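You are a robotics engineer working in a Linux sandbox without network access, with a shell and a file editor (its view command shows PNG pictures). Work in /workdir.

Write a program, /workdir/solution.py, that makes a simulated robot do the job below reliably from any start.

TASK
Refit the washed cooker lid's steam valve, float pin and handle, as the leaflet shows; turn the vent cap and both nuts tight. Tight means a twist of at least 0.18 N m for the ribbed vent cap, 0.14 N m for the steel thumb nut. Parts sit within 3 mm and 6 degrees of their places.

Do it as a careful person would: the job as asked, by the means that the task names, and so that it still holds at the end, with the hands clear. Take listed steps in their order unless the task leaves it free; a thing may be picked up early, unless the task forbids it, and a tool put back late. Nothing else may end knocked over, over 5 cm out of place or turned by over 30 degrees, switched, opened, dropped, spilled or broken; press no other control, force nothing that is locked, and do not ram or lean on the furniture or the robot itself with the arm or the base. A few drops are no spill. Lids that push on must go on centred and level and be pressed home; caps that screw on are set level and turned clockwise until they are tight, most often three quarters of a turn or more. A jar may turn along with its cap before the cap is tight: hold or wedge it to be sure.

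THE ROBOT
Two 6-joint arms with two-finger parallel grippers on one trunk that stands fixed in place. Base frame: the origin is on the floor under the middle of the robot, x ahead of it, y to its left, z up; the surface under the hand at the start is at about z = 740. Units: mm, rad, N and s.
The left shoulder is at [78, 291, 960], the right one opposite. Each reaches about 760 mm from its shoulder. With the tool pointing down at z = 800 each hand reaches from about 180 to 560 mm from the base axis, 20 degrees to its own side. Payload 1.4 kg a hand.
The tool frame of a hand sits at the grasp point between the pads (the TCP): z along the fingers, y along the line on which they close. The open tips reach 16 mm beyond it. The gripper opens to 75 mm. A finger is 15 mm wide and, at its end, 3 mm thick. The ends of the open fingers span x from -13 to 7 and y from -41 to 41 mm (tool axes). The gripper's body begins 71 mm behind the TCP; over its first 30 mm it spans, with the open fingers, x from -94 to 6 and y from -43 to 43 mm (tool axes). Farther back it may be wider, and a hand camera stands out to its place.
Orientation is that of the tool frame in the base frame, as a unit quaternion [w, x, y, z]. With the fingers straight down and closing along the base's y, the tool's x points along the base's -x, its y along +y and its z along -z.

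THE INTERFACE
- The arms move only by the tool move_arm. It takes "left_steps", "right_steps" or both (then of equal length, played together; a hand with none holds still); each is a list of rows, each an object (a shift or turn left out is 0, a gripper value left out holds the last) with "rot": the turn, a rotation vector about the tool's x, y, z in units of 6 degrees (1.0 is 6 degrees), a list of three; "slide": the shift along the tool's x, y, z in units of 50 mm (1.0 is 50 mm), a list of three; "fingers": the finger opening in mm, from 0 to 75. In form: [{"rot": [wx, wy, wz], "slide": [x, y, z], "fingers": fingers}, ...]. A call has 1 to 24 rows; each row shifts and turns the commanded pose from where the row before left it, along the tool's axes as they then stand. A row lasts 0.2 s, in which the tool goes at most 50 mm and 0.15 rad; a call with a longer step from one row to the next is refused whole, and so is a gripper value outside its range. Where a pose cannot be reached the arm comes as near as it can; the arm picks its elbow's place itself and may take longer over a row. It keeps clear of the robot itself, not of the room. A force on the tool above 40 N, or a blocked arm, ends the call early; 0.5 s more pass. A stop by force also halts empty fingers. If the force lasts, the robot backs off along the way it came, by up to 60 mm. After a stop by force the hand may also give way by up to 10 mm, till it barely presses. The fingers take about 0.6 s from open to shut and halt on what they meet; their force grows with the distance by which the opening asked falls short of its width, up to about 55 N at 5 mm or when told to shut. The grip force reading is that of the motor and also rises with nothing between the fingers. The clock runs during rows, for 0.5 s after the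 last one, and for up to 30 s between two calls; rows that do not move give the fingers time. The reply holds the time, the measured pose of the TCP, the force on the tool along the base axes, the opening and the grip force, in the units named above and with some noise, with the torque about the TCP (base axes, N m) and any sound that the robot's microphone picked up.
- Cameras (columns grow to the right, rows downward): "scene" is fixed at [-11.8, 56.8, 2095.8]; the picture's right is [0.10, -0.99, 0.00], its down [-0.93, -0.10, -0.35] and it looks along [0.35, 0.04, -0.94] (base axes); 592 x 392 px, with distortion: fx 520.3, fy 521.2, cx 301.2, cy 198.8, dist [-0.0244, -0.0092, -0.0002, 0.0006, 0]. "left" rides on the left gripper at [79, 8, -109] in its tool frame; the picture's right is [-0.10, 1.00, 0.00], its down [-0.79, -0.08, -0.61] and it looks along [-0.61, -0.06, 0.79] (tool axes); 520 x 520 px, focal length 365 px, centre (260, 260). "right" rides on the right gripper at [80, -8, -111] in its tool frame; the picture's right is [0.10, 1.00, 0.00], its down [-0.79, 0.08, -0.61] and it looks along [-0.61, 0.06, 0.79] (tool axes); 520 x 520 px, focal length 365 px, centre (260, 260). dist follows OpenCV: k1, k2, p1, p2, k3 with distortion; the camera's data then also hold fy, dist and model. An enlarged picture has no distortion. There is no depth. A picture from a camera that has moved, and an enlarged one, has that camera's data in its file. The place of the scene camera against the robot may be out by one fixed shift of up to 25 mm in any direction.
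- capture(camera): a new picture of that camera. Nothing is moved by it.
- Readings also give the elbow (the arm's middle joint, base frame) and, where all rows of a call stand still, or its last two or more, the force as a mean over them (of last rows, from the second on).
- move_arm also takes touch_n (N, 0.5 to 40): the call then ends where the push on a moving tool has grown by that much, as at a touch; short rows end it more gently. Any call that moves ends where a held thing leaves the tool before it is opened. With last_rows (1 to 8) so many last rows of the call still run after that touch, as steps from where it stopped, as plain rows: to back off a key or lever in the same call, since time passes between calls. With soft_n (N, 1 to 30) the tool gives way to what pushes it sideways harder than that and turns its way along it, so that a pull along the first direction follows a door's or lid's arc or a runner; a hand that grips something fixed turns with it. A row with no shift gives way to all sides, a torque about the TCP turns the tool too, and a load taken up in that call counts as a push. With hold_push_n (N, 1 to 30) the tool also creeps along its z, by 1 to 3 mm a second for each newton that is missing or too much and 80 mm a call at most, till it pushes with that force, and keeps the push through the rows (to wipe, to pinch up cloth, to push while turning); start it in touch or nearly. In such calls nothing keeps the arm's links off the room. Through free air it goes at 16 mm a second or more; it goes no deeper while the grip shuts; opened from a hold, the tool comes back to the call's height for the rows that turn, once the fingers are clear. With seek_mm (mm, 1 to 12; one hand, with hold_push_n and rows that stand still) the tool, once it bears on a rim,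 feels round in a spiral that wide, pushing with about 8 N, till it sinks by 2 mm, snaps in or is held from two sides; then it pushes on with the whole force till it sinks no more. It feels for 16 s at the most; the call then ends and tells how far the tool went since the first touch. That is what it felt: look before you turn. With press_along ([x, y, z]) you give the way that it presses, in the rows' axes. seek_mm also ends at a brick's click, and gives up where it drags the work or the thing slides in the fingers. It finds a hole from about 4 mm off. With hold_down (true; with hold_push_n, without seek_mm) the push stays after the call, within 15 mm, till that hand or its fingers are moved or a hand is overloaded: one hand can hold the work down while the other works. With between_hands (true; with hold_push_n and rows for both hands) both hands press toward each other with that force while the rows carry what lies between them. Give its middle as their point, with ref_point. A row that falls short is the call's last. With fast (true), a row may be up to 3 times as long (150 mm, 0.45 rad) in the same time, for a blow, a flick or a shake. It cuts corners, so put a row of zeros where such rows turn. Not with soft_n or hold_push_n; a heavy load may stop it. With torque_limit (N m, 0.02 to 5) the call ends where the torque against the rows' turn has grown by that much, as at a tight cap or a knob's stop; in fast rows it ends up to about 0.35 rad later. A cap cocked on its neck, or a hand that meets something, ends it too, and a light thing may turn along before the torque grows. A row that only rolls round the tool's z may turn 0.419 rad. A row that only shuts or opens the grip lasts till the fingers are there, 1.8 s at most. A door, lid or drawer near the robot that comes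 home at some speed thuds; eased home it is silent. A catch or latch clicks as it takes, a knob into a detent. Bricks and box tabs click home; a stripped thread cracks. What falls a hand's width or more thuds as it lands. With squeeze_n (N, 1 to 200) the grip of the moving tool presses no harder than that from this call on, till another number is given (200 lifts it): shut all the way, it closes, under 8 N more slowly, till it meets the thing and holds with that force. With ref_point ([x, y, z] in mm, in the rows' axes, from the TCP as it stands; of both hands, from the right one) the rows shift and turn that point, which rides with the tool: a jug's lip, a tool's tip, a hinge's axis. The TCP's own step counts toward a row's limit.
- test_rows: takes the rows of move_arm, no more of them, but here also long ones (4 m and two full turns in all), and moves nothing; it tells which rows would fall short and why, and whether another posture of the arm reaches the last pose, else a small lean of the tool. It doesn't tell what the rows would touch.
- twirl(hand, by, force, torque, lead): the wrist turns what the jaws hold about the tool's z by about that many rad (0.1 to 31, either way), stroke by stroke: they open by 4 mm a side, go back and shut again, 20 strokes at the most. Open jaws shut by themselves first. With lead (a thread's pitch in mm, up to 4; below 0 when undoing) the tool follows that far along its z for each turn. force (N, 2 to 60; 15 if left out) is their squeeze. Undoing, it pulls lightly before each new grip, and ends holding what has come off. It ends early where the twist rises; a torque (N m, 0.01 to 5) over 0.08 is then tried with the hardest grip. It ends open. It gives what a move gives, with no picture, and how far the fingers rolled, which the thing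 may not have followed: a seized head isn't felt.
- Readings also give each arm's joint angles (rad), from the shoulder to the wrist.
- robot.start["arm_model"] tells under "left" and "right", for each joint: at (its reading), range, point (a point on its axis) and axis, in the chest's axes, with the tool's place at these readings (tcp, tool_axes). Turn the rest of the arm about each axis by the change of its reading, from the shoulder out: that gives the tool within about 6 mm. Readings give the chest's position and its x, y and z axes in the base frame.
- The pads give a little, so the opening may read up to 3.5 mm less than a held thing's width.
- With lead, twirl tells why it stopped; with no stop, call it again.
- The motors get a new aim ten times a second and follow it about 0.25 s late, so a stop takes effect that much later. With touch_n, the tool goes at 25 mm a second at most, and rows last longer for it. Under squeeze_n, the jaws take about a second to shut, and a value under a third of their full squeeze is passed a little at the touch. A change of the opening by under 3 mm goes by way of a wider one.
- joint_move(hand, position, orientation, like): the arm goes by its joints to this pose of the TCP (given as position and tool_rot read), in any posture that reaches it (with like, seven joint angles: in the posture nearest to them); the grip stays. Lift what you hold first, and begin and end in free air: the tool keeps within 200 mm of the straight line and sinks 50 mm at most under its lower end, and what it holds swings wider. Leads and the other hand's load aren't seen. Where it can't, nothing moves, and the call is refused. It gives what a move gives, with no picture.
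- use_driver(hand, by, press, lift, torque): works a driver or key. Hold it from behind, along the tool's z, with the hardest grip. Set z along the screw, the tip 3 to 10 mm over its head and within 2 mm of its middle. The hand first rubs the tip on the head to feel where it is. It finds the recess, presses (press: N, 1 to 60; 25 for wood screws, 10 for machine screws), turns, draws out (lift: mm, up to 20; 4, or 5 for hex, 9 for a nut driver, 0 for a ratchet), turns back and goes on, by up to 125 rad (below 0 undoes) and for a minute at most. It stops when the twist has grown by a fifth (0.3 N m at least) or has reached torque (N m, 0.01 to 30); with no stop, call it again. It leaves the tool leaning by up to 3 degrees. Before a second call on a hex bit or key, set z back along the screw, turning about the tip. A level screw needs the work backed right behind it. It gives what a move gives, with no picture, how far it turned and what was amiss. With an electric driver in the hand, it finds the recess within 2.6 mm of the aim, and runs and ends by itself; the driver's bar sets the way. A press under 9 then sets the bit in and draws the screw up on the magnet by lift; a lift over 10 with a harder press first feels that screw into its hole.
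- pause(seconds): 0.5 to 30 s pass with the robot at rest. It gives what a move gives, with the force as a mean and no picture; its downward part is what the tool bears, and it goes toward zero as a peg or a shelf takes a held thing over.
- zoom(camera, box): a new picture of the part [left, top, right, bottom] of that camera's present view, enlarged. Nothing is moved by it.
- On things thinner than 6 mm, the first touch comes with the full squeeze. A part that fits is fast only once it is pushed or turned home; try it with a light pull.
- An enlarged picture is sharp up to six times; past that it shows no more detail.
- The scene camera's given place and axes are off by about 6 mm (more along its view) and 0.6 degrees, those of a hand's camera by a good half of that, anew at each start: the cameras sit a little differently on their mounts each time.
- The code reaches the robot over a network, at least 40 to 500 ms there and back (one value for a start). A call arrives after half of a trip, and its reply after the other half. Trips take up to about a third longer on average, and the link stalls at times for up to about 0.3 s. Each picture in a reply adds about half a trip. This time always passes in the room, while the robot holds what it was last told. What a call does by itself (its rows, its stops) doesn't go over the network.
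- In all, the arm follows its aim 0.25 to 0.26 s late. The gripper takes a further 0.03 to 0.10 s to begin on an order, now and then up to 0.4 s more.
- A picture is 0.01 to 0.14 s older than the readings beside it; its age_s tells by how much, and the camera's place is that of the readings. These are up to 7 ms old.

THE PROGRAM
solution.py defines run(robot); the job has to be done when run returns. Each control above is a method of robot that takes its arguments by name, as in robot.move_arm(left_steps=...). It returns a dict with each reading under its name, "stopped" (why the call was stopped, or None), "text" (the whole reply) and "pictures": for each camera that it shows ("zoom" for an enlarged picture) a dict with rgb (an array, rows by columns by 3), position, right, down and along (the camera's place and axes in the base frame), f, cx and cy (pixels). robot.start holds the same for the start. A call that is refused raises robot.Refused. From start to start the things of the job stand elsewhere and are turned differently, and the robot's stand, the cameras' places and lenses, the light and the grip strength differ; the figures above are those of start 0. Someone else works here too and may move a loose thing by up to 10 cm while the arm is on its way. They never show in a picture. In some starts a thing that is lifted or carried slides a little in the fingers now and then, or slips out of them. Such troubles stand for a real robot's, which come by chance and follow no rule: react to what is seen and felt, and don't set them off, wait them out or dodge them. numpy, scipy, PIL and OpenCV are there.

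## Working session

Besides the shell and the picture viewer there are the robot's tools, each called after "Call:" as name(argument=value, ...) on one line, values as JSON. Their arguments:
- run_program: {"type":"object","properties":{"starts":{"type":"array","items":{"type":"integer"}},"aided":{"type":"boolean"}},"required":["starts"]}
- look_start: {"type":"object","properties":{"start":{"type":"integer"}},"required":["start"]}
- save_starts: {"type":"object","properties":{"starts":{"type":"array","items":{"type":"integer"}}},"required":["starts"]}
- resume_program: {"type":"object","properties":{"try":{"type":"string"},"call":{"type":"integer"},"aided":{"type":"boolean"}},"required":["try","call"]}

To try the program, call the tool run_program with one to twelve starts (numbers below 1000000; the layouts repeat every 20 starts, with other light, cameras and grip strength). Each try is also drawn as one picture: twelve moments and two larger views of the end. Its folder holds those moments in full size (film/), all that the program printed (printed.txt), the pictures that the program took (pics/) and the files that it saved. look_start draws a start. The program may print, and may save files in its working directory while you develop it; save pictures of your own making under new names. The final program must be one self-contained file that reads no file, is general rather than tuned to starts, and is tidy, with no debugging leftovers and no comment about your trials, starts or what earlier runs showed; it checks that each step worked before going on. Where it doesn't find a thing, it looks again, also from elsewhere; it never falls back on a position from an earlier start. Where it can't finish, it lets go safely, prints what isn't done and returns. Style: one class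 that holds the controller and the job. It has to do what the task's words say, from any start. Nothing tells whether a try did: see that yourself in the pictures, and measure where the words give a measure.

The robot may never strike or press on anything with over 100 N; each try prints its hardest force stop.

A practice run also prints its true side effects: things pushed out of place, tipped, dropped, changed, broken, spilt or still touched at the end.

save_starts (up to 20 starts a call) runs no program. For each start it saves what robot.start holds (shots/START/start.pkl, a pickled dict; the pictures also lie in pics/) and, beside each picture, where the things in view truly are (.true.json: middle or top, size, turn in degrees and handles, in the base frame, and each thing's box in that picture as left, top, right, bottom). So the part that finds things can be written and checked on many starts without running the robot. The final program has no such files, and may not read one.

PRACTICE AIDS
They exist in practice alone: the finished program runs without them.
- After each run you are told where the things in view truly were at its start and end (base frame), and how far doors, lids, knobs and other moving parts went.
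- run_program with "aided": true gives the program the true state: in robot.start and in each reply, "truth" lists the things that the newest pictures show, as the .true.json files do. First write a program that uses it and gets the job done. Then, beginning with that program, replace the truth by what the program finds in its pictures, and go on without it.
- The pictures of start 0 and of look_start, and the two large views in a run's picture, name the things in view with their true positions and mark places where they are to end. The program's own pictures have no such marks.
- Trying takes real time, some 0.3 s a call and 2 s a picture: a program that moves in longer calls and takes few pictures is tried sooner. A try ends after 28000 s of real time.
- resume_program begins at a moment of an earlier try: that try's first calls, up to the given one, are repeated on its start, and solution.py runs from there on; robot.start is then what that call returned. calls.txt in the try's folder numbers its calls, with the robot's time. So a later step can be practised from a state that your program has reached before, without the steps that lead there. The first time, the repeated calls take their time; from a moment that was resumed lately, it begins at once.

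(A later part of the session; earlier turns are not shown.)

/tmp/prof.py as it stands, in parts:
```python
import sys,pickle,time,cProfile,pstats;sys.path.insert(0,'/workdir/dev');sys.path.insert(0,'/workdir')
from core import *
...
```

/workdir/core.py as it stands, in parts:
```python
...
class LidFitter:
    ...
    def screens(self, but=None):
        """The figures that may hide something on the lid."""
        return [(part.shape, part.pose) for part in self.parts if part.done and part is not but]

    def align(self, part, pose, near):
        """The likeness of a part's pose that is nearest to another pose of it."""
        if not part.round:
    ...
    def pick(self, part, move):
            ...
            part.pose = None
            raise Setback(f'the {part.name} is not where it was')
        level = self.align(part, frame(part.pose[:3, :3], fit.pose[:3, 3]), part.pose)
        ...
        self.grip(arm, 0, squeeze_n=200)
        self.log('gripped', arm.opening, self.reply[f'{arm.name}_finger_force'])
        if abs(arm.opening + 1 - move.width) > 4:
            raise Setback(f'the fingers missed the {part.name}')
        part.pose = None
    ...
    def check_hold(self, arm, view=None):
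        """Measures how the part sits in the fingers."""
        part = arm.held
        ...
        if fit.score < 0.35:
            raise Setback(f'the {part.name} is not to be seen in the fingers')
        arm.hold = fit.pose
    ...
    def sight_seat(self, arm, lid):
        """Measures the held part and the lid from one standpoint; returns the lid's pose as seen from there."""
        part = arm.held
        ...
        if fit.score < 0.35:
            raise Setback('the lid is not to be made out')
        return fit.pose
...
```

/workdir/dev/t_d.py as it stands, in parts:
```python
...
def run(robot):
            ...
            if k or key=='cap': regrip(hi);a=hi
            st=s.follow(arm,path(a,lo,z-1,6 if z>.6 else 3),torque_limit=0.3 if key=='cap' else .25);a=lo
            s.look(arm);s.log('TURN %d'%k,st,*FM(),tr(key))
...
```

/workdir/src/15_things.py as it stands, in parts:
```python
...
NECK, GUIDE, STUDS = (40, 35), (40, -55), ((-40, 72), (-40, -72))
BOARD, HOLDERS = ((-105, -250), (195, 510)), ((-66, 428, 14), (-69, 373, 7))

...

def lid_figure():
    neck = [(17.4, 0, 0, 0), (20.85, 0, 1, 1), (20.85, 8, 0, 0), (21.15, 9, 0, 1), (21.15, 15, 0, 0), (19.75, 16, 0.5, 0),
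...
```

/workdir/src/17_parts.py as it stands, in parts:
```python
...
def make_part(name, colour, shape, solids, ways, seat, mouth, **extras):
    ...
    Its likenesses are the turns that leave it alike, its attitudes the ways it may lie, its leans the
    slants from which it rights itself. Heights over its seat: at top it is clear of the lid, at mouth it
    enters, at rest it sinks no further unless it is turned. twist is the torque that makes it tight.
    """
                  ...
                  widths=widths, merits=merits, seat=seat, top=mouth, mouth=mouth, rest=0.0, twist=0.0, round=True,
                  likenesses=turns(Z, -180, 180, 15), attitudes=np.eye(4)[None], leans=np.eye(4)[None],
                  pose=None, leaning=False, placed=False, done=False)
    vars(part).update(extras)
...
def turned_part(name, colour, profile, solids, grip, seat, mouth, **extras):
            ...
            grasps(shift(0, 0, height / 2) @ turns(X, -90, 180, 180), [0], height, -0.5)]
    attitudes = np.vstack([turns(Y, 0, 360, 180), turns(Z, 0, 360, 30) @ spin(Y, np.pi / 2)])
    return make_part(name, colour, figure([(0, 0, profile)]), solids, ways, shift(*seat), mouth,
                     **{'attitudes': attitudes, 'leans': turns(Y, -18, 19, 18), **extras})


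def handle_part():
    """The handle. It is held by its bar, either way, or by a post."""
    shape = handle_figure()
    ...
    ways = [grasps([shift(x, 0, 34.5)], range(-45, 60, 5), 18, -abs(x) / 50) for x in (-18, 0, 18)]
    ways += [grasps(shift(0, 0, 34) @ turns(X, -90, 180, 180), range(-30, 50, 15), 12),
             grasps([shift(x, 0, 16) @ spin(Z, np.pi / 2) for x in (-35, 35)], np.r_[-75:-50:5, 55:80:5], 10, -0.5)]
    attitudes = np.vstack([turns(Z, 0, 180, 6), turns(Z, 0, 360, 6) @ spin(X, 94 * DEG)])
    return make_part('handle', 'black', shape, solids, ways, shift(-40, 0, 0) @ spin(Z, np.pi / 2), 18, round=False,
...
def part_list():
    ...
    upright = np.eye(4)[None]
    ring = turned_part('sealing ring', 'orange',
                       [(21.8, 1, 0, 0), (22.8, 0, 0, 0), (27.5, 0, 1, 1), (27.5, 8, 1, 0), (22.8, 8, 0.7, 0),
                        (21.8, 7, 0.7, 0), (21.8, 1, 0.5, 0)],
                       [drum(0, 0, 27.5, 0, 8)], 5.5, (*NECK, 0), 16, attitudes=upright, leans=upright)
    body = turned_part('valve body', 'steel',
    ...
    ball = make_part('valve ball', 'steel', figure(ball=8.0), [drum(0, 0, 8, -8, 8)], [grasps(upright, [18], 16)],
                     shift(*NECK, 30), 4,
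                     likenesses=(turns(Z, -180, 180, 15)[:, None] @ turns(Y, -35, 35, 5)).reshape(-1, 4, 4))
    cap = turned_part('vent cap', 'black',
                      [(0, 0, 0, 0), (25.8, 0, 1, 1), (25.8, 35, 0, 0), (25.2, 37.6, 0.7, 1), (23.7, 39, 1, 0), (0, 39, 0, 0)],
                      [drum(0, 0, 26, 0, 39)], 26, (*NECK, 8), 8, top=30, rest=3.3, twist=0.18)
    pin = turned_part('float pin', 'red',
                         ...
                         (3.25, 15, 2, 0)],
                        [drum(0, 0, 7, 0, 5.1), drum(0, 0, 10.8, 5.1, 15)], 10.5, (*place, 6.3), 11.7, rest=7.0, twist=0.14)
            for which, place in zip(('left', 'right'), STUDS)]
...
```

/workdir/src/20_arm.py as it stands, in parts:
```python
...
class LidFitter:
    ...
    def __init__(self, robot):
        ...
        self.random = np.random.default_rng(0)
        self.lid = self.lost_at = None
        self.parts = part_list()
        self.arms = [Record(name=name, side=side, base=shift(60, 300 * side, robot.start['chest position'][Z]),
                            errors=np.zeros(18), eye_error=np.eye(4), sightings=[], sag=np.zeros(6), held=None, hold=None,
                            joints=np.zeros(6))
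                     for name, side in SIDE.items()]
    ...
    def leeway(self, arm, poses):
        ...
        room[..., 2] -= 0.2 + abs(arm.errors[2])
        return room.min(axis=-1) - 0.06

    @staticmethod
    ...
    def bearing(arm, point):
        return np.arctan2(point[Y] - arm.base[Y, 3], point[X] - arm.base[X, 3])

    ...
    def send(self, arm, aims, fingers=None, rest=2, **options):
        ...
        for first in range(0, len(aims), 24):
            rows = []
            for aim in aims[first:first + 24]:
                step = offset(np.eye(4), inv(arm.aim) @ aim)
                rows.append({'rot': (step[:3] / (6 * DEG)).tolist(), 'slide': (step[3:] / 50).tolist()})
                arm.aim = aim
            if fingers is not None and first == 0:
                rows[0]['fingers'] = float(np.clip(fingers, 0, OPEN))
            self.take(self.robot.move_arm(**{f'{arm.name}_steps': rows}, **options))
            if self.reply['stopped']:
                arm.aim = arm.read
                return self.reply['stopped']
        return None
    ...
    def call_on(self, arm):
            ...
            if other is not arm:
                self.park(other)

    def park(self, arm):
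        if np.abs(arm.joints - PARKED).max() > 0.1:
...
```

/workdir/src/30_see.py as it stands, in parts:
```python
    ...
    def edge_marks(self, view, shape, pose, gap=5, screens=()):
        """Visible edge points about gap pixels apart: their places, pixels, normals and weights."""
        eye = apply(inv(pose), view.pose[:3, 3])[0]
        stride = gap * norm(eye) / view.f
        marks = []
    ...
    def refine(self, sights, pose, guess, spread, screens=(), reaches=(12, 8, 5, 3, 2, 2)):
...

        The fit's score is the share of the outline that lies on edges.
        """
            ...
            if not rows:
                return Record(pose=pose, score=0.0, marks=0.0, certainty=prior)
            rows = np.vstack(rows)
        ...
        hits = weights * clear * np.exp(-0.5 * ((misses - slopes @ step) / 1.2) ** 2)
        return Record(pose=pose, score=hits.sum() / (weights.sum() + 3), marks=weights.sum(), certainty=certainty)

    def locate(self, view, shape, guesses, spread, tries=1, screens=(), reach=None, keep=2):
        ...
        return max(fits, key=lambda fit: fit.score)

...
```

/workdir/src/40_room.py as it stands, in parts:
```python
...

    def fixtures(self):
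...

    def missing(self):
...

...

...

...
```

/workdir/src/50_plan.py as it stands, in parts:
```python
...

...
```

View /tmp/a.png

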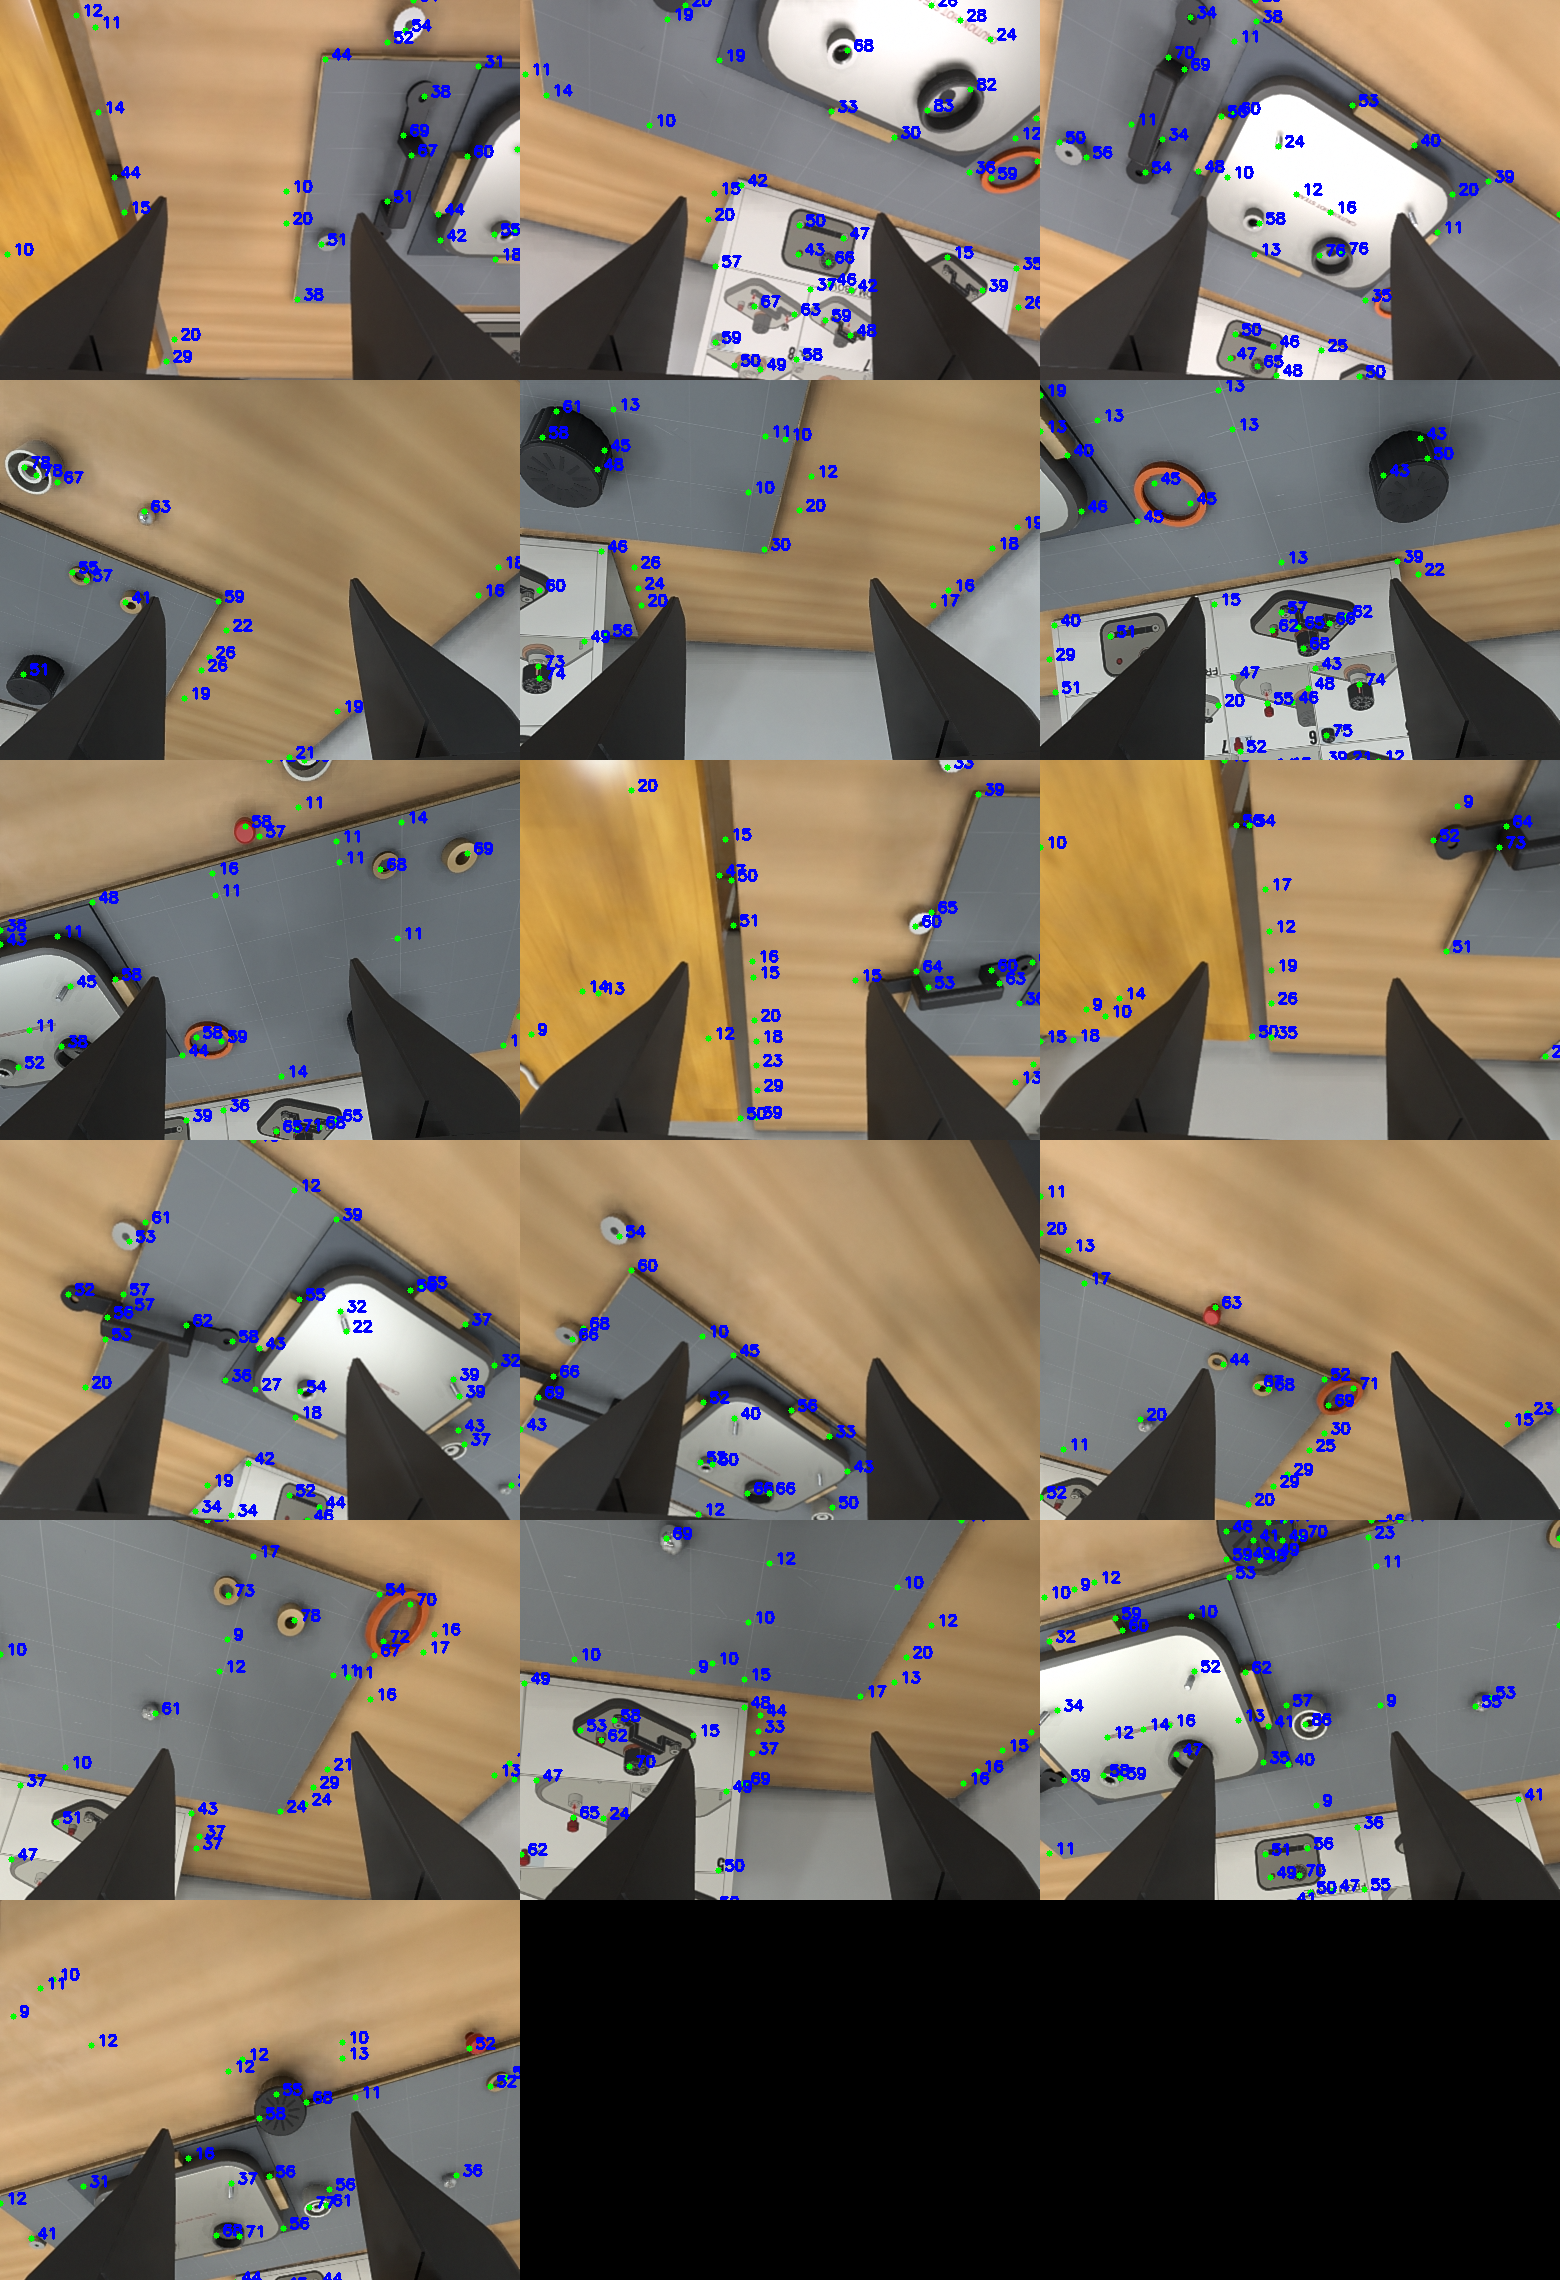

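```bash
cd /workdir; python3 - <<'E'
import re
def sub(path,a,b,n=1):
    s=open(path).read(); assert s.count(a)>=1,(path,a); open(path,'w').write(s.replace(a,b,n))
# parts
p='src/17_parts.py'
sub(p,"""    ways += [grasps(shift(0, 0, 34) @ turns(X, -90, 180, 180), range(-30, 50, 15), 12),
             grasps([shift(x, 0, 16) @ spin(Z, np.pi / 2) for x in (-35, 35)], np.r_[-75:-50:5, 55:80:5], 10, -0.5)]
""","""    ways.append(grasps(shift(0, 0, 34) @ turns(X, -90, 180, 180), range(-30, 50, 15), 12))
""")
sub(p,'''"""The handle. It is held by its bar, either way, or by a post."""''','''"""The handle. It is held by its bar: across it, or from above and below where it lies on its side."""''')
sub(p,"""                     shift(*NECK, 30), 4,
""","""                     shift(*NECK, 30), 10, rest=5.0, attitudes=upright,
""")
sub(p,"""    slants from which it rights itself. Heights over its seat: at top it is clear of the lid, at mouth it
    enters, at rest it sinks no further unless it is turned. twist is the torque that makes it tight.""",
"""    slants from which it rights itself. Heights over its seat: at top it is clear of the lid, at mouth it
    enters, and to rest the hand brings it. twist is the torque that makes it tight.""")
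sub(p,"attitudes=np.eye(4)[None], leans=np.eye(4)[None],\n                  pose=None, leaning=False, placed=False, done=False)","leans=np.eye(4)[None], pose=None, tight=False)")
sub(p,"""    attitudes = np.vstack([turns(Y, 0, 360, 180), turns(Z, 0, 360, 30) @ spin(Y, np.pi / 2)])
    return make_part(name, colour, figure([(0, 0, profile)]), solids, ways, shift(*seat), mouth,
                     **{'attitudes': attitudes, 'leans': turns(Y, -18, 19, 18), **extras})
""","""    attitudes = np.vstack([turns(Y, 0, 360, 180), turns(Z, 0, 360, 45) @ spin(Y, 22 * DEG),
                           turns(Z, 0, 360, 20) @ spin(Y, np.pi / 2)])
    return make_part(name, colour, figure([(0, 0, profile)]), solids, ways, shift(*seat), mouth, attitudes=attitudes,
                     **{'leans': turns(Y, -18, 19, 18), **extras})
""")
sub(p,"16, attitudes=upright, leans=upright)","16, leans=upright)")
sub(p,"'sealing ring', 'orange'","'sealing ring', 'red'")
sub(p,"""[(0, 0, 0, 0), (25.8, 0, 1, 1), (25.8, 35, 0, 0), (25.2, 37.6, 0.7, 1), (23.7, 39, 1, 0), (0, 39, 0, 0)],""",
"""[(0, 34, 0, 0), (22.5, 34, 0, 0), (22.5, 0, 1, 0), (25.8, 0, 1, 1), (25.8, 35, 0, 0),
                       (25.2, 37.6, 0.7, 1), (23.7, 39, 1, 0), (0, 39, 0, 0)],""")
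# things
sub('src/15_things.py','def lid_figure():','''def finger_screen(opening):
    """The fingers, as boxes that hide what lies behind them."""
    return figure(blocks=[block((back, side * (opening / 2 + 0.5), near), (front, side * (opening / 2 + thick), far))
                          for (near, front, back, thick), far in zip(FINGER, FINGER[1:, 0]) for side in (1, -1)])


def lid_figure():''')
# arm
p='src/20_arm.py'
sub(p,"        self.lid = self.lost_at = None\n","        self.lid = self.lost_at = self.worker = None\n")
sub(p,"""        \"\"\"How far the joints stay from their stops, and the elbow from being straight, at these poses.\"\"\"""",
"""        \"\"\"How far the joints stay from their stops, the elbow from being straight, the hand from the other arm.\"\"\"""")
sub(p,"        return room.min(axis=-1) - 0.06\n","        return np.minimum(room.min(axis=-1) - 0.06, (arm.side * poses[..., Y, 3] + 260) / 400)\n")
sub(p,"np.arctan2(point[Y] - arm.base[Y, 3], point[X] - arm.base[X, 3])","np.arctan2(point[..., Y] - arm.base[Y, 3], point[..., X] - arm.base[X, 3])")
sub(p,"""            rows = []
            for aim in aims[first:first + 24]:
                step = offset(np.eye(4), inv(arm.aim) @ aim)
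                rows.append({'rot': (step[:3] / (6 * DEG)).tolist(), 'slide': (step[3:] / 50).tolist()})
                arm.aim = aim
""","""            path = np.array([arm.aim, *aims[first:first + 24]])
            rows = [{'rot': (step[:3] / (6 * DEG)).tolist(), 'slide': (step[3:] / 50).tolist()}
                    for step in offset(np.eye(4), inv(path[:-1]) @ path[1:])]
""")
sub(p,"""            if self.reply['stopped']:
                arm.aim = arm.read
                return""","""            arm.aim = arm.read if self.reply['stopped'] else path[-1]
            if self.reply['stopped']:
                return""")
sub(p,"""                self.park(other)
""","""                self.park(other)
        self.worker = arm
""")
# room
p='src/40_room.py'
s=open(p).read()
a=s.index('    def fixtures(self):');b=s.index('    def missing(self):')
s=s[:a]+'''    def grounds(self):
        """What things lie on: the table, the board, and the lid with its mat and cleats. Each comes with its pose."""
        table, board = TABLE_Z - PLATE_Z, BOARD_Z - PLATE_Z
        work = [block((*BOARD[0], table), (*BOARD[1], board)), block((*-MAT, table), (*MAT, board + 4)),
                block((-98, -34, table), (98, 34, -6)), block((-34, -123, table), (34, 123, -6)),
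                block((*-PLATE, table), (*PLATE, 0))]
        return ([(np.eye(4), block((-500, -2000, 0), (2000, 2000, TABLE_Z)))]
                + [(self.lid, solid) for solid in work if self.lid is not None])

    def things(self, leave_out=None):
        """What stands up from the ground: the robot's trunk, the leaflet, the lid's fittings, the parts."""
        leaflet = block((0, -150, 0), (20, 410, 350))
        leaflet.pose = shift(200, 0, TABLE_Z - PLATE_Z) @ spin(Y, 37 * DEG) @ leaflet.pose
        work = [leaflet, drum(*NECK, 21.5, 0, 16), drum(*GUIDE, 9.5, 0, 13)] + [drum(*place, 3, 0, 18) for place in STUDS]
        work += [drum(x, y, 13, BOARD_Z - PLATE_Z, BOARD_Z - PLATE_Z + height) for x, y, height in HOLDERS]
        return ([(np.eye(4), block((-500, -420, 0), (150, 420, 905)))]
                + [(self.lid, solid) for solid in work if self.lid is not None]
                + [(part.pose, solid) for part in self.parts for solid in part.solids
                   if part.pose is not None and part is not leave_out])

'''+s[b:]
a=s.index('        nearest = np.full(points.shape[:-1]');b=s.index('    def clearance(')
s=s[:a]+'''        flat = np.ascontiguousarray(points.reshape(-1, 3).T, np.float32)
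        nearest, low, high = np.full(flat.shape[1], 105, np.float32), flat.min(axis=1), flat.max(axis=1)
        for pose, solid in solids:
            pose, half = (pose @ solid.pose).astype(np.float32), solid.half.astype(np.float32)
            if norm(np.clip(pose[:3, 3], low, high) - pose[:3, 3]) < norm(half) + 50:
                local = np.abs(pose[:3, :3].T @ (flat - pose[:3, 3:]))
                beyond = (np.array([norm(local[:2], axis=0), local[Z]]) if solid.round else local) - half[:, None]
                nearest = np.minimum(nearest, norm(np.maximum(beyond, 0), axis=0) + np.minimum(beyond.max(axis=0), 0))
        return nearest.reshape(points.shape[:-1])

'''+s[b:]
s=s.replace("        solids = self.solids(part)\n","        solids = self.grounds() + self.things(part)\n")
s=s.replace("""        return (self.distances(apply(poses, points[:, :3]), solids) - points[:, 3]).min(axis=-1)
""","""        return np.concatenate([(self.distances(apply(poses[k:k + 150], points[:, :3]), solids) - points[:, 3]).min(axis=1)
                               for k in range(0, len(poses), 150)])
""")
s=s.replace("(np.abs(local) < (85, 110)).all(axis=1), (np.abs(local) < (102, 126)).all(axis=1)","(np.abs(local) < PLATE).all(axis=1), (np.abs(local) < MAT).all(axis=1)")
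s=s.replace("""        return (shift(*point) @ self.pointing(self.bearing(arm, point) + headings, tilts) @ spin(X, cants)
                @ shift(*-spot.T))""","""        return (shift(*point.T) @ self.pointing(self.bearing(arm, point) + headings, tilts) @ spin(X, cants)
                @ shift(*-spot.T))""")
s=s.replace("self.vantages(arm, (x, y, PLATE_Z), 370","self.vantages(arm, np.array([x, y, PLATE_Z]), 370")
open(p,'w').write(s)
sub('src/15_things.py',"BOARD, HOLDERS =","PLATE, MAT = np.array([85, 110]), np.array([102, 126])\nBOARD, HOLDERS =")
p='src/50_plan.py'
sub(p,"""        things = [(pose, solid) for pose, solid in self.solids(part) if solid.half.max() < 200]
        room = self.distances(spots + (0, 0, 8), things) - size
""","""        room = self.distances(spots + (0, 0, 8), self.things(part) + self.grounds()[2:]) - size
""")
sub(p,"""        seat = self.station(part, shift(0, 0, 1) @ self.lid @ part.seat @ part.likenesses, 4)
""","""        seat = self.station(part, self.seatings(part), 4)
""")
sub(p,"""    def link(self""","""    def seatings(self, part):
        \"\"\"The poses in which the hand may leave the part on its seat.\"\"\"
        return shift(0, 0, max(1, part.rest - 2)) @ self.lid @ part.seat @ part.likenesses

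    def link(self""")
E
cat > src/45_search.py <<'E'
    # Finding the parts.

    def search(self):
        """Looks over the table view by view, first round where a part was lost, until none is missing."""
        x, y = grid(np.arange(240, self.lid[X, 3] + 196, 20), self.lid[Y, 3] + np.arange(-400, 621, 20))
        cells = np.column_stack([x, y, np.zeros(len(x))])
        cells[:, Z] = self.ground_under(cells)
        weights = np.ones(len(cells))
        if self.lost_at is not None:
            weights /= 1 + (norm(cells[:, :2] - self.lost_at[:2], axis=1) / 70) ** 4
        for count in range(30):
            arm, pose = self.next_view(cells, weights)
            self.call_on(arm)
            self.travel(arm, pose, OPEN)
            view = self.look(arm)
            weights[self.covered(view.pose, cells)] *= 0.1
            for spot in self.blobs(view, 0.33 if count < 12 else 0.2):
                known = self.things() + (self.grounds()[2:] if self.lost_at is None and count < 12 else [])
                if self.distances(spot[None], known)[0] > 9 and norm(cells - spot, axis=1).min() < 25:
                    self.identify(arm, view, spot)
                if not self.missing():
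                    return
        raise Setback(f'the {self.missing()[0].name} is not to be found')

    @staticmethod
    def covered(cameras, cells):
        """Which cells a camera sees well, clear of the fingers."""
        seen = apply(inv(cameras), cells)
        across, down = np.abs(seen[..., X]) / np.maximum(seen[..., Z], 1), seen[..., Y] / np.maximum(seen[..., Z], 1)
        return (across < 0.6) & (down > -0.6) & (down < np.where(across < 0.15, 0.05, -0.18)) & (norm(seen, axis=-1) < 430)

    def next_view(self, cells, weights):
        """The hand and its pose from which the most weight of cells is seen."""
        options = []
        for arm in self.arms:
            targets = cells[self.random.choice(len(cells), 400, p=weights / weights.sum())]
            distances, headings, tilts = self.random.uniform((250, -45, -15), (370, 45, 40), (400, 3)).T
            poses = self.vantages(arm, targets, distances, headings * DEG, tilts * DEG)
            able = (self.leeway(arm, poses) > 0.08) & (self.clearance(poses, OPEN) > 30)
            gains = able * (self.covered(poses @ arm.eye_error @ arm.mount, cells) @ weights)
            options.append((gains.max() * (1 if arm is self.worker else 0.3), arm, poses[gains.argmax()]))
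        return max(options, key=lambda option: option[0])[1:]

    def blobs(self, view, least):
        """The places in view where edges run all ways, as they do on small things; the clearest first."""
        free = ~cv2.dilate(view.mask.astype(np.uint8), np.ones((9, 9), np.uint8)).astype(bool)
        energy = 0
        for scale, blur in ((1, 5), (2, 6)):
            directions = self.gradients(view, scale).directions * free[::scale, ::scale, None]
            jumble = (cv2.GaussianBlur(norm(directions, axis=2), (0, 0), blur)
                      - norm(cv2.GaussianBlur(directions, (0, 0), blur), axis=2))
            energy = energy + cv2.resize(jumble, free.shape) / 2
        peaks = np.argwhere((energy == cv2.dilate(energy, np.ones((25, 25), np.uint8))) & (energy > least))
        peaks = peaks[((peaks > 12) & (peaks < len(free) - 12)).all(axis=1)]
        for row, column in sorted(peaks, key=lambda peak: -energy[tuple(peak)]):
            ray = view.pose[:3, :3] @ unit(np.r_[(column, row) - view.centre, view.f])
            way = view.pose[:3, 3] + np.arange(100, 500, 2)[:, None] * ray
            near = self.distances(way, self.grounds() + self.things()) < 7
            if near.any():
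                yield way[near.argmax()]

    def identify(self, arm, wide, spot):
        """Fits each kind of loose part to what is seen at the spot, and gives the likeliest its pose."""
        close, finds = self.look(arm, spot, 130), []
        kinds = {part.name.split()[-1]: part for part in self.parts if not self.on_seat(part)}
        kinds.update({part.name.split()[-1]: part for part in self.missing()})
        for part in kinds.values():
            view = close if part.round else wide
            guesses = self.resting(part, part.attitudes, *spot[:2], self.ground_under(spot)[0])
            ray = (spot - view.pose[:3, 3]) / (spot[Z] - view.pose[Z, 3])
            guesses = shift(*np.outer((1, 1, 0) * ray, apply(guesses, part.middle)[:, 0, Z] - spot[Z])) @ guesses
            fit = self.locate(view, part.shape, guesses, self.spread(10, 12), reach=0.4 * part.span, keep=4)
            pose = self.grounded(part, view, fit.pose)
            self.log('  kind', part.name, round(fit.score, 2), round(fit.marks), pose is not None, self.colour(view, wide, part, fit.pose), np.round(lean(fit.pose) / DEG), apply(fit.pose, part.middle)[0]) if fit.score > 0.4 else 0
            if fit.score > 0.55 and pose is not None and self.colour(view, wide, part, fit.pose) == part.colour:
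                finds.append((fit.evidence / view.f, part, pose))
        if finds:
            _, part, pose = max(finds, key=lambda find: find[0])
            if part.pose is None and self.distances(apply(pose, part.middle), self.things())[0] > 4:
                part.pose = pose
                self.log('FOUND', part.name, apply(pose, part.middle)[0], np.round(lean(pose) / DEG))

    def colour(self, view, wide, part, pose):
        """Whether the picture is red, black or like steel where the part would be."""
        inside = np.zeros(view.mask.shape, np.uint8)
        for solid in part.solids:
            corners = np.clip(self.pixels(view, apply(pose, hull_points([solid]))), -2e4, 2e4).astype(np.int32)
            cv2.fillConvexPoly(inside, cv2.convexHull(corners), 1)
        shades = np.log(view.rgb[(inside > 0) & ~view.mask] + 10.0)
        if len(shades) < 20:
            return None
        redness = np.percentile(shades[:, 0] - shades[:, 1], 80)
        lightness = np.percentile(shades[:, 1], 70) - np.log(np.median(wide.rgb[~wide.mask, 1]) + 10)
        return 'red' if redness > 0.45 else 'black' if lightness < -0.45 else 'steel'

    def grounded(self, part, view, pose):
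        """Slides a fitted pose along the line of sight onto the ground; None if that lies far off."""
        pose = self.levelled(pose)
        points, ray = apply(pose, part.points), unit(apply(pose, part.middle)[0] - view.pose[:3, 3])
        slides = [(level - points[:, Z].min()) / ray[Z] for level in np.unique(self.ground_under(points))]
        slide = min(slides, key=abs)
        return shift(*slide * ray) @ pose if abs(slide) < 14 else None

    @staticmethod
    def levelled(pose):
        """The pose without its slant, if that is slight."""
        return nudge(pose, np.r_[np.cross(pose[:3, Z], (0, 0, 1)), 0, 0, 0]) if lean(pose) < 3.5 * DEG else pose

    def lose(self, part, place, why):
        part.pose, self.lost_at = None, place[:3, 3]
        raise Setback(f'the {part.name} {why}')

E
cat > src/60_hand.py <<'E'
    # Picking up and putting down.

    def log(self, *words):
        pass

    def screens(self, but):
        """The figures that may hide something on the lid."""
        return [(part.shape, part.pose) for part in self.parts if part is not but and self.on_seat(part)]

    @staticmethod
    def align(part, pose, near):
        """The likeness of a part's pose that is nearest to another pose of it."""
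        if not part.round:
            poses = pose @ part.likenesses
            return poses[norm(offset(near, poses)[:, :3], axis=1).argmin()]
        if part.shape.ball:
            return frame(near[:3, :3], pose[:3, 3])
        axis = np.cross(near[:3, Z], pose[:3, Z])
        turn = unit(axis) * np.arctan2(norm(axis), near[:3, Z] @ pose[:3, Z])
        return nudge(near, np.r_[turn, pose[:3, 3] - near[:3, 3]])

    def sight(self, arm, part, pose, spread):
        """Where the hand's camera sees a part that should be near this pose."""
        view = self.look(arm, apply(pose, part.middle)[0], part.span + 3 * spread[3])
        fit = self.locate(view, part.shape, [pose], spread, 4, self.screens(part) + [(LID, self.lid)], 4 * spread[3])
        self.log('  sight', part.name, round(fit.score, 2), offset(pose, self.align(part, fit.pose, pose)) / self.spread(1, 1))
        return self.align(part, self.levelled(fit.pose), pose) if fit.score > 0.4 else None

    def pick(self, part):
        """Takes the part up, and returns the move that it is taken for."""
        for _ in range(3):
            move, planned = self.plan(part), part.pose
            arm = move.arm
            self.log('PLAN', part.name, arm.name, round(move.value, 2), 'final' if move.final else 'relay', move.width, move.gap)
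            self.call_on(arm)
            self.travel(arm, shift(0, 0, 30) @ planned @ move.grasp @ shift(0, 0, -25), move.width + 2 * move.gap)
            part.pose = self.sight(arm, part, planned, self.spread(3, (4, 4, 1.5)))
            if part.pose is None:
                self.lose(part, planned, 'is not where it was')
            if norm(offset(planned, part.pose) / self.spread(7, 7)) < 1:
                break
        self.steer(arm, part.pose @ move.grasp @ shift(0, 0, -25), 2, 3, 2)
        part.pose = self.sight(arm, part, part.pose, self.spread(2, (2, 2, 1.2)))
        if part.pose is None:
            self.lose(part, planned, 'is not where it was')
        self.steer(arm, part.pose @ move.grasp @ shift(0, 0, -8), 1.5, 2, 2)
        self.steer(arm, part.pose @ move.grasp, 1.2, 1.2)
        hold = inv(self.tool(arm)) @ part.pose
        self.clamp(arm, part, move.width)
        arm.held, arm.hold, part.pose = part, shift(0, -(hold @ np.r_[part.middle, 1])[Y], 0) @ hold, None
        self.glide(arm, shift(0, 0, 35) @ self.tool(arm))
        self.check_hold(arm)
        return move

    def clamp(self, arm, part, width):
        self.grip(arm, 0, rest=0, squeeze_n=200)
        self.log('  clamp', arm.opening, self.reply[f'{arm.name}_finger_force'])
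        if abs(arm.opening + 1 - width) > 4:
            raise Setback(f'the fingers missed the {part.name}')

    def check_hold(self, arm, view=None):
        """Measures how the part sits in the fingers."""
        part = arm.held
        view = view or self.look(arm, apply(self.tool(arm) @ arm.hold, part.middle)[0], part.span)
        inner = Record(**{**vars(view), 'pose': inv(view.tool) @ view.pose, 'mask': None if part.round else view.mask})
        screens = [(finger_screen(arm.opening), np.eye(4))]
        fit = self.locate(inner, part.shape, [arm.hold], self.spread((1.5, 3, 1.5), (2.5, 1.5, 2.5)), 5, screens)
        if fit.score < 0.55:
            wider = self.locate(inner, part.shape, [arm.hold], self.spread((3, 15, 3), (6, 1.5, 6)), 30, screens, keep=4)
            fit = wider if wider.score > fit.score + 0.05 else fit
        self.log('  hold', part.name, round(fit.score, 2), offset(arm.hold, self.align(part, fit.pose, arm.hold)) / self.spread(1, 1), fit.pose[:3, 3])
        if fit.score < 0.33 or arm.opening < 4:
            raise Setback(f'the {part.name} is not to be seen in the fingers')
        arm.hold = self.align(part, fit.pose, arm.hold)

    def approach(self, arm, poses, costs=0.0):
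        """The best pose of the tool to bring what it holds to one of these poses."""
        tools = poses @ inv(arm.hold)
        ratings = self.ratings(arm, arm.held, tools, np.array(arm.opening + 9), -2.5) - costs
        if not np.isfinite(ratings.max()):
            raise Setback(f'the {arm.held.name} sits badly in the fingers')
        return tools[ratings.argmax()]

    def let_go(self, arm):
        """Opens the fingers a little and draws them back and up."""
        arm.held = arm.hold = None
        self.grip(arm, arm.opening + 10)
        self.glide(arm, self.tool(arm) @ shift(0, 0, -22), rest=0)
        self.glide(arm, shift(0, 0, 35) @ self.tool(arm), pace=12)

    def set_down(self, arm, poses, costs):
        """Lays the held part down in one of these poses, to be looked for there."""
        self.travel(arm, shift(0, 0, 30) @ self.approach(arm, poses, costs))
        self.check_hold(arm)
        goal = self.approach(arm, poses, costs)
        if norm(offset(self.tool(arm), goal) / self.spread(12, 45)) > 1:
            self.travel(arm, shift(0, 0, 30) @ goal)
        self.steer(arm, shift(0, 0, 7) @ goal, 4, 1.5, 2)
        self.glide(arm, shift(0, 0, -1.5) @ goal, pace=3)
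        self.lost_at = goal[:3, 3]
        self.let_go(arm)

    # Seating.

    def misplacement(self, part, pose, lid=None):
        """The turn and shift of a part from its seat."""
        seat = self.align(part, (self.lid if lid is None else lid) @ part.seat, pose)
        return offset(seat, pose)

    def on_seat(self, part):
        """Whether the part is known to sit in its place, or on its thread if it is not tight yet."""
        if part.pose is None:
            return False
        miss = self.misplacement(part, part.pose)
        allowed = part.rest + 2.5 if part.twist and not part.tight else 2.2
        return norm(miss[:3]) < 5 * DEG and norm(miss[3:5]) < 2.5 and abs(miss[5]) < allowed

    def sight_seat(self, arm, lid):
        """Measures the held part and the lid from one standpoint; returns the lid's pose as seen from there."""
        part = arm.held
        held, seat = apply(self.tool(arm) @ arm.hold, part.middle)[0], (lid @ part.seat)[:3, 3]
        views = [self.look(arm), self.look(arm, (held + seat) / 2, part.span + norm(held - seat))]
        self.check_hold(arm, views[1])
        return self.fit_lid(views, lid, self.screens(part) + [(part.shape, views[1].tool @ arm.hold)])

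    def fit_lid(self, views, lid, screens):
        """The lid's pose in a whole view and a close one; the parts on it move with it."""
        spread = self.spread(0.4, 2.5)
        first = self.refine([(views[0], LID)], lid, self.lid, spread, screens)
        fit = self.refine([(view, LID) for view in views], first.pose, self.lid, spread, screens, (6, 4, 3, 2, 2))
        self.log('  lid', round(first.score, 2), round(fit.score, 2), offset(self.lid, fit.pose) / self.spread(1, 1))
        if fit.score < 0.3:
            raise Setback('the lid is not to be made out')
        return fit.pose

    def insert(self, arm):
        """Steers the held part over its seat by sight and lowers it, anew until it is seen to go in."""
        part, lid = arm.held, self.lid
        near = self.approach(arm, self.seatings(part))

        def over(height, aside=(0, 0)):
            return shift(*aside, height) @ self.align(part, lid @ part.seat, near @ arm.hold) @ inv(arm.hold)

        self.travel(arm, over(part.top + 22))
        lid = self.sight_seat(arm, lid)
        if self.leeway(arm, over(0)) < -0.03 or self.clearance(over(part.rest)[None], arm.opening, part)[0] < -2.5:
            near = self.approach(arm, self.seatings(part))
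            self.travel(arm, over(part.top + 22))
        self.steer(arm, over(part.top + 12), 2, 3, 2)
        for attempt in range(8):
            for _ in range(3):
                self.steer(arm, over(part.top + 5), 0.7, 2)
                lid = self.sight_seat(arm, lid)
                miss = self.misplacement(part, self.tool(arm) @ arm.hold, lid)
                self.log('  miss', miss / self.spread(1, 1))
                if norm(miss[3:5]) < 1.2 and norm(miss[:3]) < 1.5 * DEG:
                    break
            aside = 1.3 * (attempt > 1) * np.array([np.cos(2.4 * attempt), np.sin(2.4 * attempt)])
            if part.top > part.mouth:
                self.steer(arm, over(part.mouth + 4, aside), 0.8, 2, 3)
            self.glide(arm, over(part.mouth - 7, aside), pace=3)
            lid = self.sight_seat(arm, lid)
            seen = self.tool(arm) @ arm.hold
            height = (apply(seen, part.points) - apply(self.align(part, lid @ part.seat, seen), part.points))[:, Z].max()
            self.log('PECK', part.name, attempt, round(height - part.mouth, 1), self.misplacement(part, seen, lid) / self.spread(1, 1), self.reply[f'{arm.name}_contact_force'])
            if height < part.mouth - 2.3:
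                self.glide(arm, over(part.rest - 2), pace=4)
                self.let_go(arm)
                return
            self.glide(arm, shift(0, 0, part.top - height + 8) @ self.tool(arm))
        raise Setback(f'the {part.name} will not go in')

    def inspect(self, part):
        """Measures a part against the lid, from further standpoints as long as it does not seem seated."""
        arm, seat, earlier = self.worker, self.lid @ part.seat, []
        middle, part.pose = apply(seat, part.middle)[0], None
        for _ in range(3):
            headings, tilts = self.random.uniform((-70, -10), (70, 45), (300, 2)).T * DEG
            poses = self.vantages(arm, middle, 215, headings, tilts)
            costs = np.abs(tilts - 15 * DEG) + 0.5 * norm(offset(self.tool(arm), poses)[:, :3], axis=1)
            for pose in earlier:
                costs += 4 * np.maximum(0.6 - norm(offset(pose, poses)[:, :3], axis=1), 0)
            for shape, at in self.screens(part):
                eyes = apply(inv(at) @ poses @ arm.mount, (0, 0, 0))[:, 0]
                costs += 0.7 * self.hidden(shape, np.repeat(apply(inv(at), middle), len(eyes), axis=0), eyes)
            costs += 100 * ((self.leeway(arm, poses) < 0.05) | (self.clearance(poses, OPEN) < 20))
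            earlier.append(poses[costs.argmin()])
            self.travel(arm, earlier[-1], OPEN)
            views = [self.look(arm), self.look(arm, middle, part.span + 25)]
            lid = self.fit_lid(views, self.lid, self.screens(part) + [(part.shape, seat)])
            seen = lid @ inv(self.lid)
            screens = [(shape, seen @ at) for shape, at in self.screens(part)] + [(LID, lid)]
            guesses = [shift(0, 0, height) @ seen @ seat for height in {0, part.rest, part.mouth}]
            fit = self.locate(views[1], part.shape, guesses, self.spread(4, (1.5, 1.5, 4)), 4, screens, keep=3)
            self.log('INSPECT', part.name, round(fit.score, 2), round(fit.marks), self.misplacement(part, fit.pose, lid) / self.spread(1, 1))
            if fit.score > 0.4:
                part.pose = inv(seen) @ fit.pose
            if self.on_seat(part):
                return
        if part.pose is None:
            self.lose(part, seat, 'is not to be seen on the lid')

    # Screwing.

    def plan_stroke(self, part):
        """The hand, its grasp and the turns of the part, clockwise, that make the best stroke."""
        headings, options = turns(Z, 180, -180, -7.5), []
        tools = self.lid @ part.seat @ headings @ part.grasps[:, None]
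        for arm in self.arms:
            able = np.isfinite(self.ratings(arm, part, tools, part.widths[:, None] + 12)) & (self.leeway(arm, tools) > 0.03)
            runs = np.zeros(able.shape, int)
            for k in range(1, len(headings)):
                runs[:, k] = (runs[:, k - 1] + 1) * able[:, k]
            values = np.where(runs > 4, 1.5 * np.log(runs + 0.1) + part.merits[:, None], -np.inf)
            grasp, last = np.unravel_index(values.argmax(), values.shape)
            options.append((values.max(), arm, grasp, headings[last + 1 - runs[grasp, last]:last + 1]))
        value, arm, grasp, stroke = max(options, key=lambda option: option[0])
        if not np.isfinite(value):
            raise Setback(f'no hand can turn the {part.name}')
        self.log('STROKE', arm.name, len(stroke) * 7.5 - 7.5, 'tilt', round(180 - lean(part.grasps[grasp]) / DEG), inv(part.grasps[grasp])[:3, 3])
        return arm, part.grasps[grasp], part.widths[grasp], stroke

    def screw(self, part):
        """Turns the cap or a nut stroke by stroke; once it resists, short slow turns try how tight it is."""
        arm, grasp, width, stroke = self.plan_stroke(part)
        half = len(stroke) // 2
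        trial = stroke[half] @ turns(Z, 0, -9, -2)
        place = shift(*part.pose[:3, 3])

        def twist():
            return self.reply[f'{arm.name}_moment'][Z]

        self.call_on(arm)
        self.travel(arm, shift(0, 0, 30) @ place @ stroke[half] @ grasp @ shift(0, 0, -25), width + 13)
        self.follow(arm, shift(0, 0, 30) @ place @ trial @ grasp @ shift(0, 0, -25), rest=3)
        idle, firm, turned, heading = twist(), 0, 0, half
        self.steer(arm, place @ stroke[half] @ grasp @ shift(0, 0, -25), 2, 3, 2)
        place = self.sight_axis(arm, part, place)
        self.steer(arm, place @ stroke[half] @ grasp @ shift(0, 0, -8), 1.5, 2, 2)
        while turned < (1.5 * part.turns + 1) * 360:
            path = trial if firm else stroke[heading:]
            self.steer(arm, place @ path[0] @ grasp, 1.2, 1.2, 3)
            self.clamp(arm, part, width)
            options = {'rest': 3} if firm else {'torque_limit': 1.5 * part.twist}
            stopped = self.follow(arm, shift(0, 0, -1) @ place @ path[1:] @ grasp, **options)
            firm = firm + 1 if stopped or twist() - idle > 1.25 * part.twist else 0
            reached = norm(offset(self.tool(arm), place @ stroke @ grasp)[:, :3], axis=1).argmin()
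            turned += max(7.5 * (reached - heading), 30)
            self.log('TURN', part.name, turned, 'firm', firm, bool(stopped), 'twist', round(twist(), 2), round(idle, 2), place[:3, 3] - (self.lid @ part.seat)[:3, 3], self.reply[f'{arm.name}_contact_force'])
            if firm == 3:
                part.tight = True
                self.let_go(arm)
                return
            heading = half if firm else 0
            self.grip(arm, width + 13, rest=0)
            way = np.linspace(reached, heading, abs(reached - heading) + 1).round().astype(int)
            self.follow(arm, shift(0, 0, 1) @ place @ stroke[way] @ grasp, rest=2)
            place = self.sight_axis(arm, part, place)
        raise Setback(f'the {part.name} turns without getting tight')

    def sight_axis(self, arm, part, place):
        """Where the part on its thread is seen to be now."""
        seen = self.sight(arm, part, place, self.spread(1, 1.5))
        if seen is None:
            raise Setback(f'the {part.name} is not to be seen on its thread')
        return shift(*seen[:3, 3])

    # The job.

    def prepare(self):
        for arm in self.arms[::-1]:
            if not arm.calibrated:
                self.calibrate(arm)
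                arm.calibrated = True
        self.centre_on_robot()
        if self.missing():
            self.search()
        left, right = self.parts[-2:]
        if left.pose[Y, 3] < right.pose[Y, 3] and not (self.on_seat(left) or self.on_seat(right)):
            left.pose, right.pose = right.pose, left.pose

    def advance(self, part):
        """Takes the part a step further: onto its seat, to a better place for that, or tight."""
        if self.on_seat(part):
            self.screw(part)
        else:
            part.tight = False
            move = self.pick(part)
            if not move.final:
                return self.set_down(move.arm, move.end.poses, move.end.costs)
            self.insert(move.arm)
        self.inspect(part)

    def recover(self):
        """Frees the working hand after a setback; what it still holds is set down."""
        arm = self.worker
        part, tool = arm.held, self.tool(arm)
        if part is not None and arm.opening > 4:
            self.glide(arm, shift(0, 0, 35) @ tool)
            attitudes = part.attitudes[::1 if part.round else 5]
            stops = [self.landings(part, attitude, spot) for spot in self.free_spots(part, 2) for attitude in attitudes
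                     if not 10 * DEG < lean(attitude) < 45 * DEG]
            poses, costs = (np.concatenate(column) for column in zip(*stops))
            return self.set_down(arm, poses, costs + lean(poses))
        if tool[Z, 3] < PLATE_Z + 80:
            self.let_go(arm)
        if part is not None:
            arm.held, arm.hold, self.lost_at = None, None, tool[:3, 3]
            if norm(tool[:2, 3] - (self.lid @ part.seat)[:2, 3]) < 25:
                self.inspect(part)

    def unfinished(self):
        return [part for part in self.parts if not self.on_seat(part) or part.twist and not part.tight]

    def run(self):
        troubled, setbacks = False, 0
        for _ in range(70):
            try:
                if troubled:
                    troubled = False
                    self.recover()
                self.prepare()
                if not self.unfinished():
                    break
                self.advance(self.unfinished()[0])
            except (Setback, self.robot.Refused) as trouble:
                print(f'Setback: {trouble}')
                self.log('SETBACK', trouble)
                troubled, setbacks = True, setbacks + 1
                if setbacks > 14:
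                    break
        self.stand_down()
        for part in self.unfinished():
            print(f'Not done: the {part.name}')

    def stand_down(self):
        """Lets go of anything still held and takes both hands clear."""
        for step in (self.recover, *[lambda arm=arm: self.park(arm) for arm in self.arms]):
            try:
                step()
            except (Setback, self.robot.Refused) as trouble:
                print(f'Setback: {trouble}')
E
python3 - <<'E'
def sub(path,a,b,n=1):
    s=open(path).read(); assert s.count(a)>=1,(path,a); open(path,'w').write(s.replace(a,b,n))
import os;os.chdir('/workdir')
sub('src/20_arm.py',"joints=np.zeros(6))","joints=np.zeros(6), calibrated=False)")
sub('src/17_parts.py',"rest=3.3, twist=0.18)","rest=3.3, twist=0.18, turns=2)")
sub('src/17_parts.py',"11.7, rest=7.0, twist=0.14)","11.7,\n                        rest=7.0, twist=0.14, turns=6.5)")
sub('src/17_parts.py',"twist is the torque that makes it tight.","twist is the torque that makes it tight, after about so many turns.")
p='src/30_see.py'
sub(p,"return Record(pose=pose, score=0.0, marks=0.0, certainty=prior)","return Record(pose=pose, score=0.0, marks=0.0, evidence=-np.inf, certainty=prior)")
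sub(p,"""        return Record(pose=pose, score=hits.sum() / (weights.sum() + 3), marks=weights.sum(), certainty=certainty)""",
"""        return Record(pose=pose, score=hits.sum() / (weights.sum() + 3), marks=weights.sum(),
                      evidence=(hits - 0.35 * weights).sum(), certainty=certainty)""")
sub(p,"The fit's score is the share of the outline that lies on edges.","The fit's score is the share of the outline that lies on edges; its evidence also grows with the outline.")
sub(p,"return max(fits, key=lambda fit: fit.score)","return max(fits, key=lambda fit: fit.evidence)")
sub(p,"eye = apply(inv(pose), view.pose[:3, 3])[0]\n        stride","eye = apply(inv(pose), view.pose[:3, 3])[0]\n        stride")
E
./build.sh; python3 /tmp/prof.py | cut -c1-150 | head -22
```

```text
1397 core.py
sealing ring 350 24 1 50
valve body 350 24 3 50
valve ball 7 336 1 50
vent cap 350 24 3 50
float pin 350 24 1 100
handle 525 2 3 140
left nut 350 24 3 100
right nut 350 24 3 100
Mon Dec 21 19:31:24 2026    /tmp/pr

         86456 function calls in 0.612 seconds

   Ordered by: cumulative time
   List reduced from 124 to 14 due to restriction <14>

   ncalls  tottime  percall  cumtime  percall filename:lineno(function)
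        1    0.000    0.000    0.612    0.612 {built-in method builtins.exec}
        1    0.000    0.000    0.612    0.612 <string>:1(<module>)
        1    0.000    0.000    0.612    0.612 /workdir/core.py:1027(plan)
        3    0.002    0.001    0.612    0.204 /workdir/core.py:982(station)
        6    0.011    0.002    0.609    0.102 /workdir/core.py:967(ratings)
        1    0.000    0.000    0.532    0.532 /workdir/core.py:988(departure)
```

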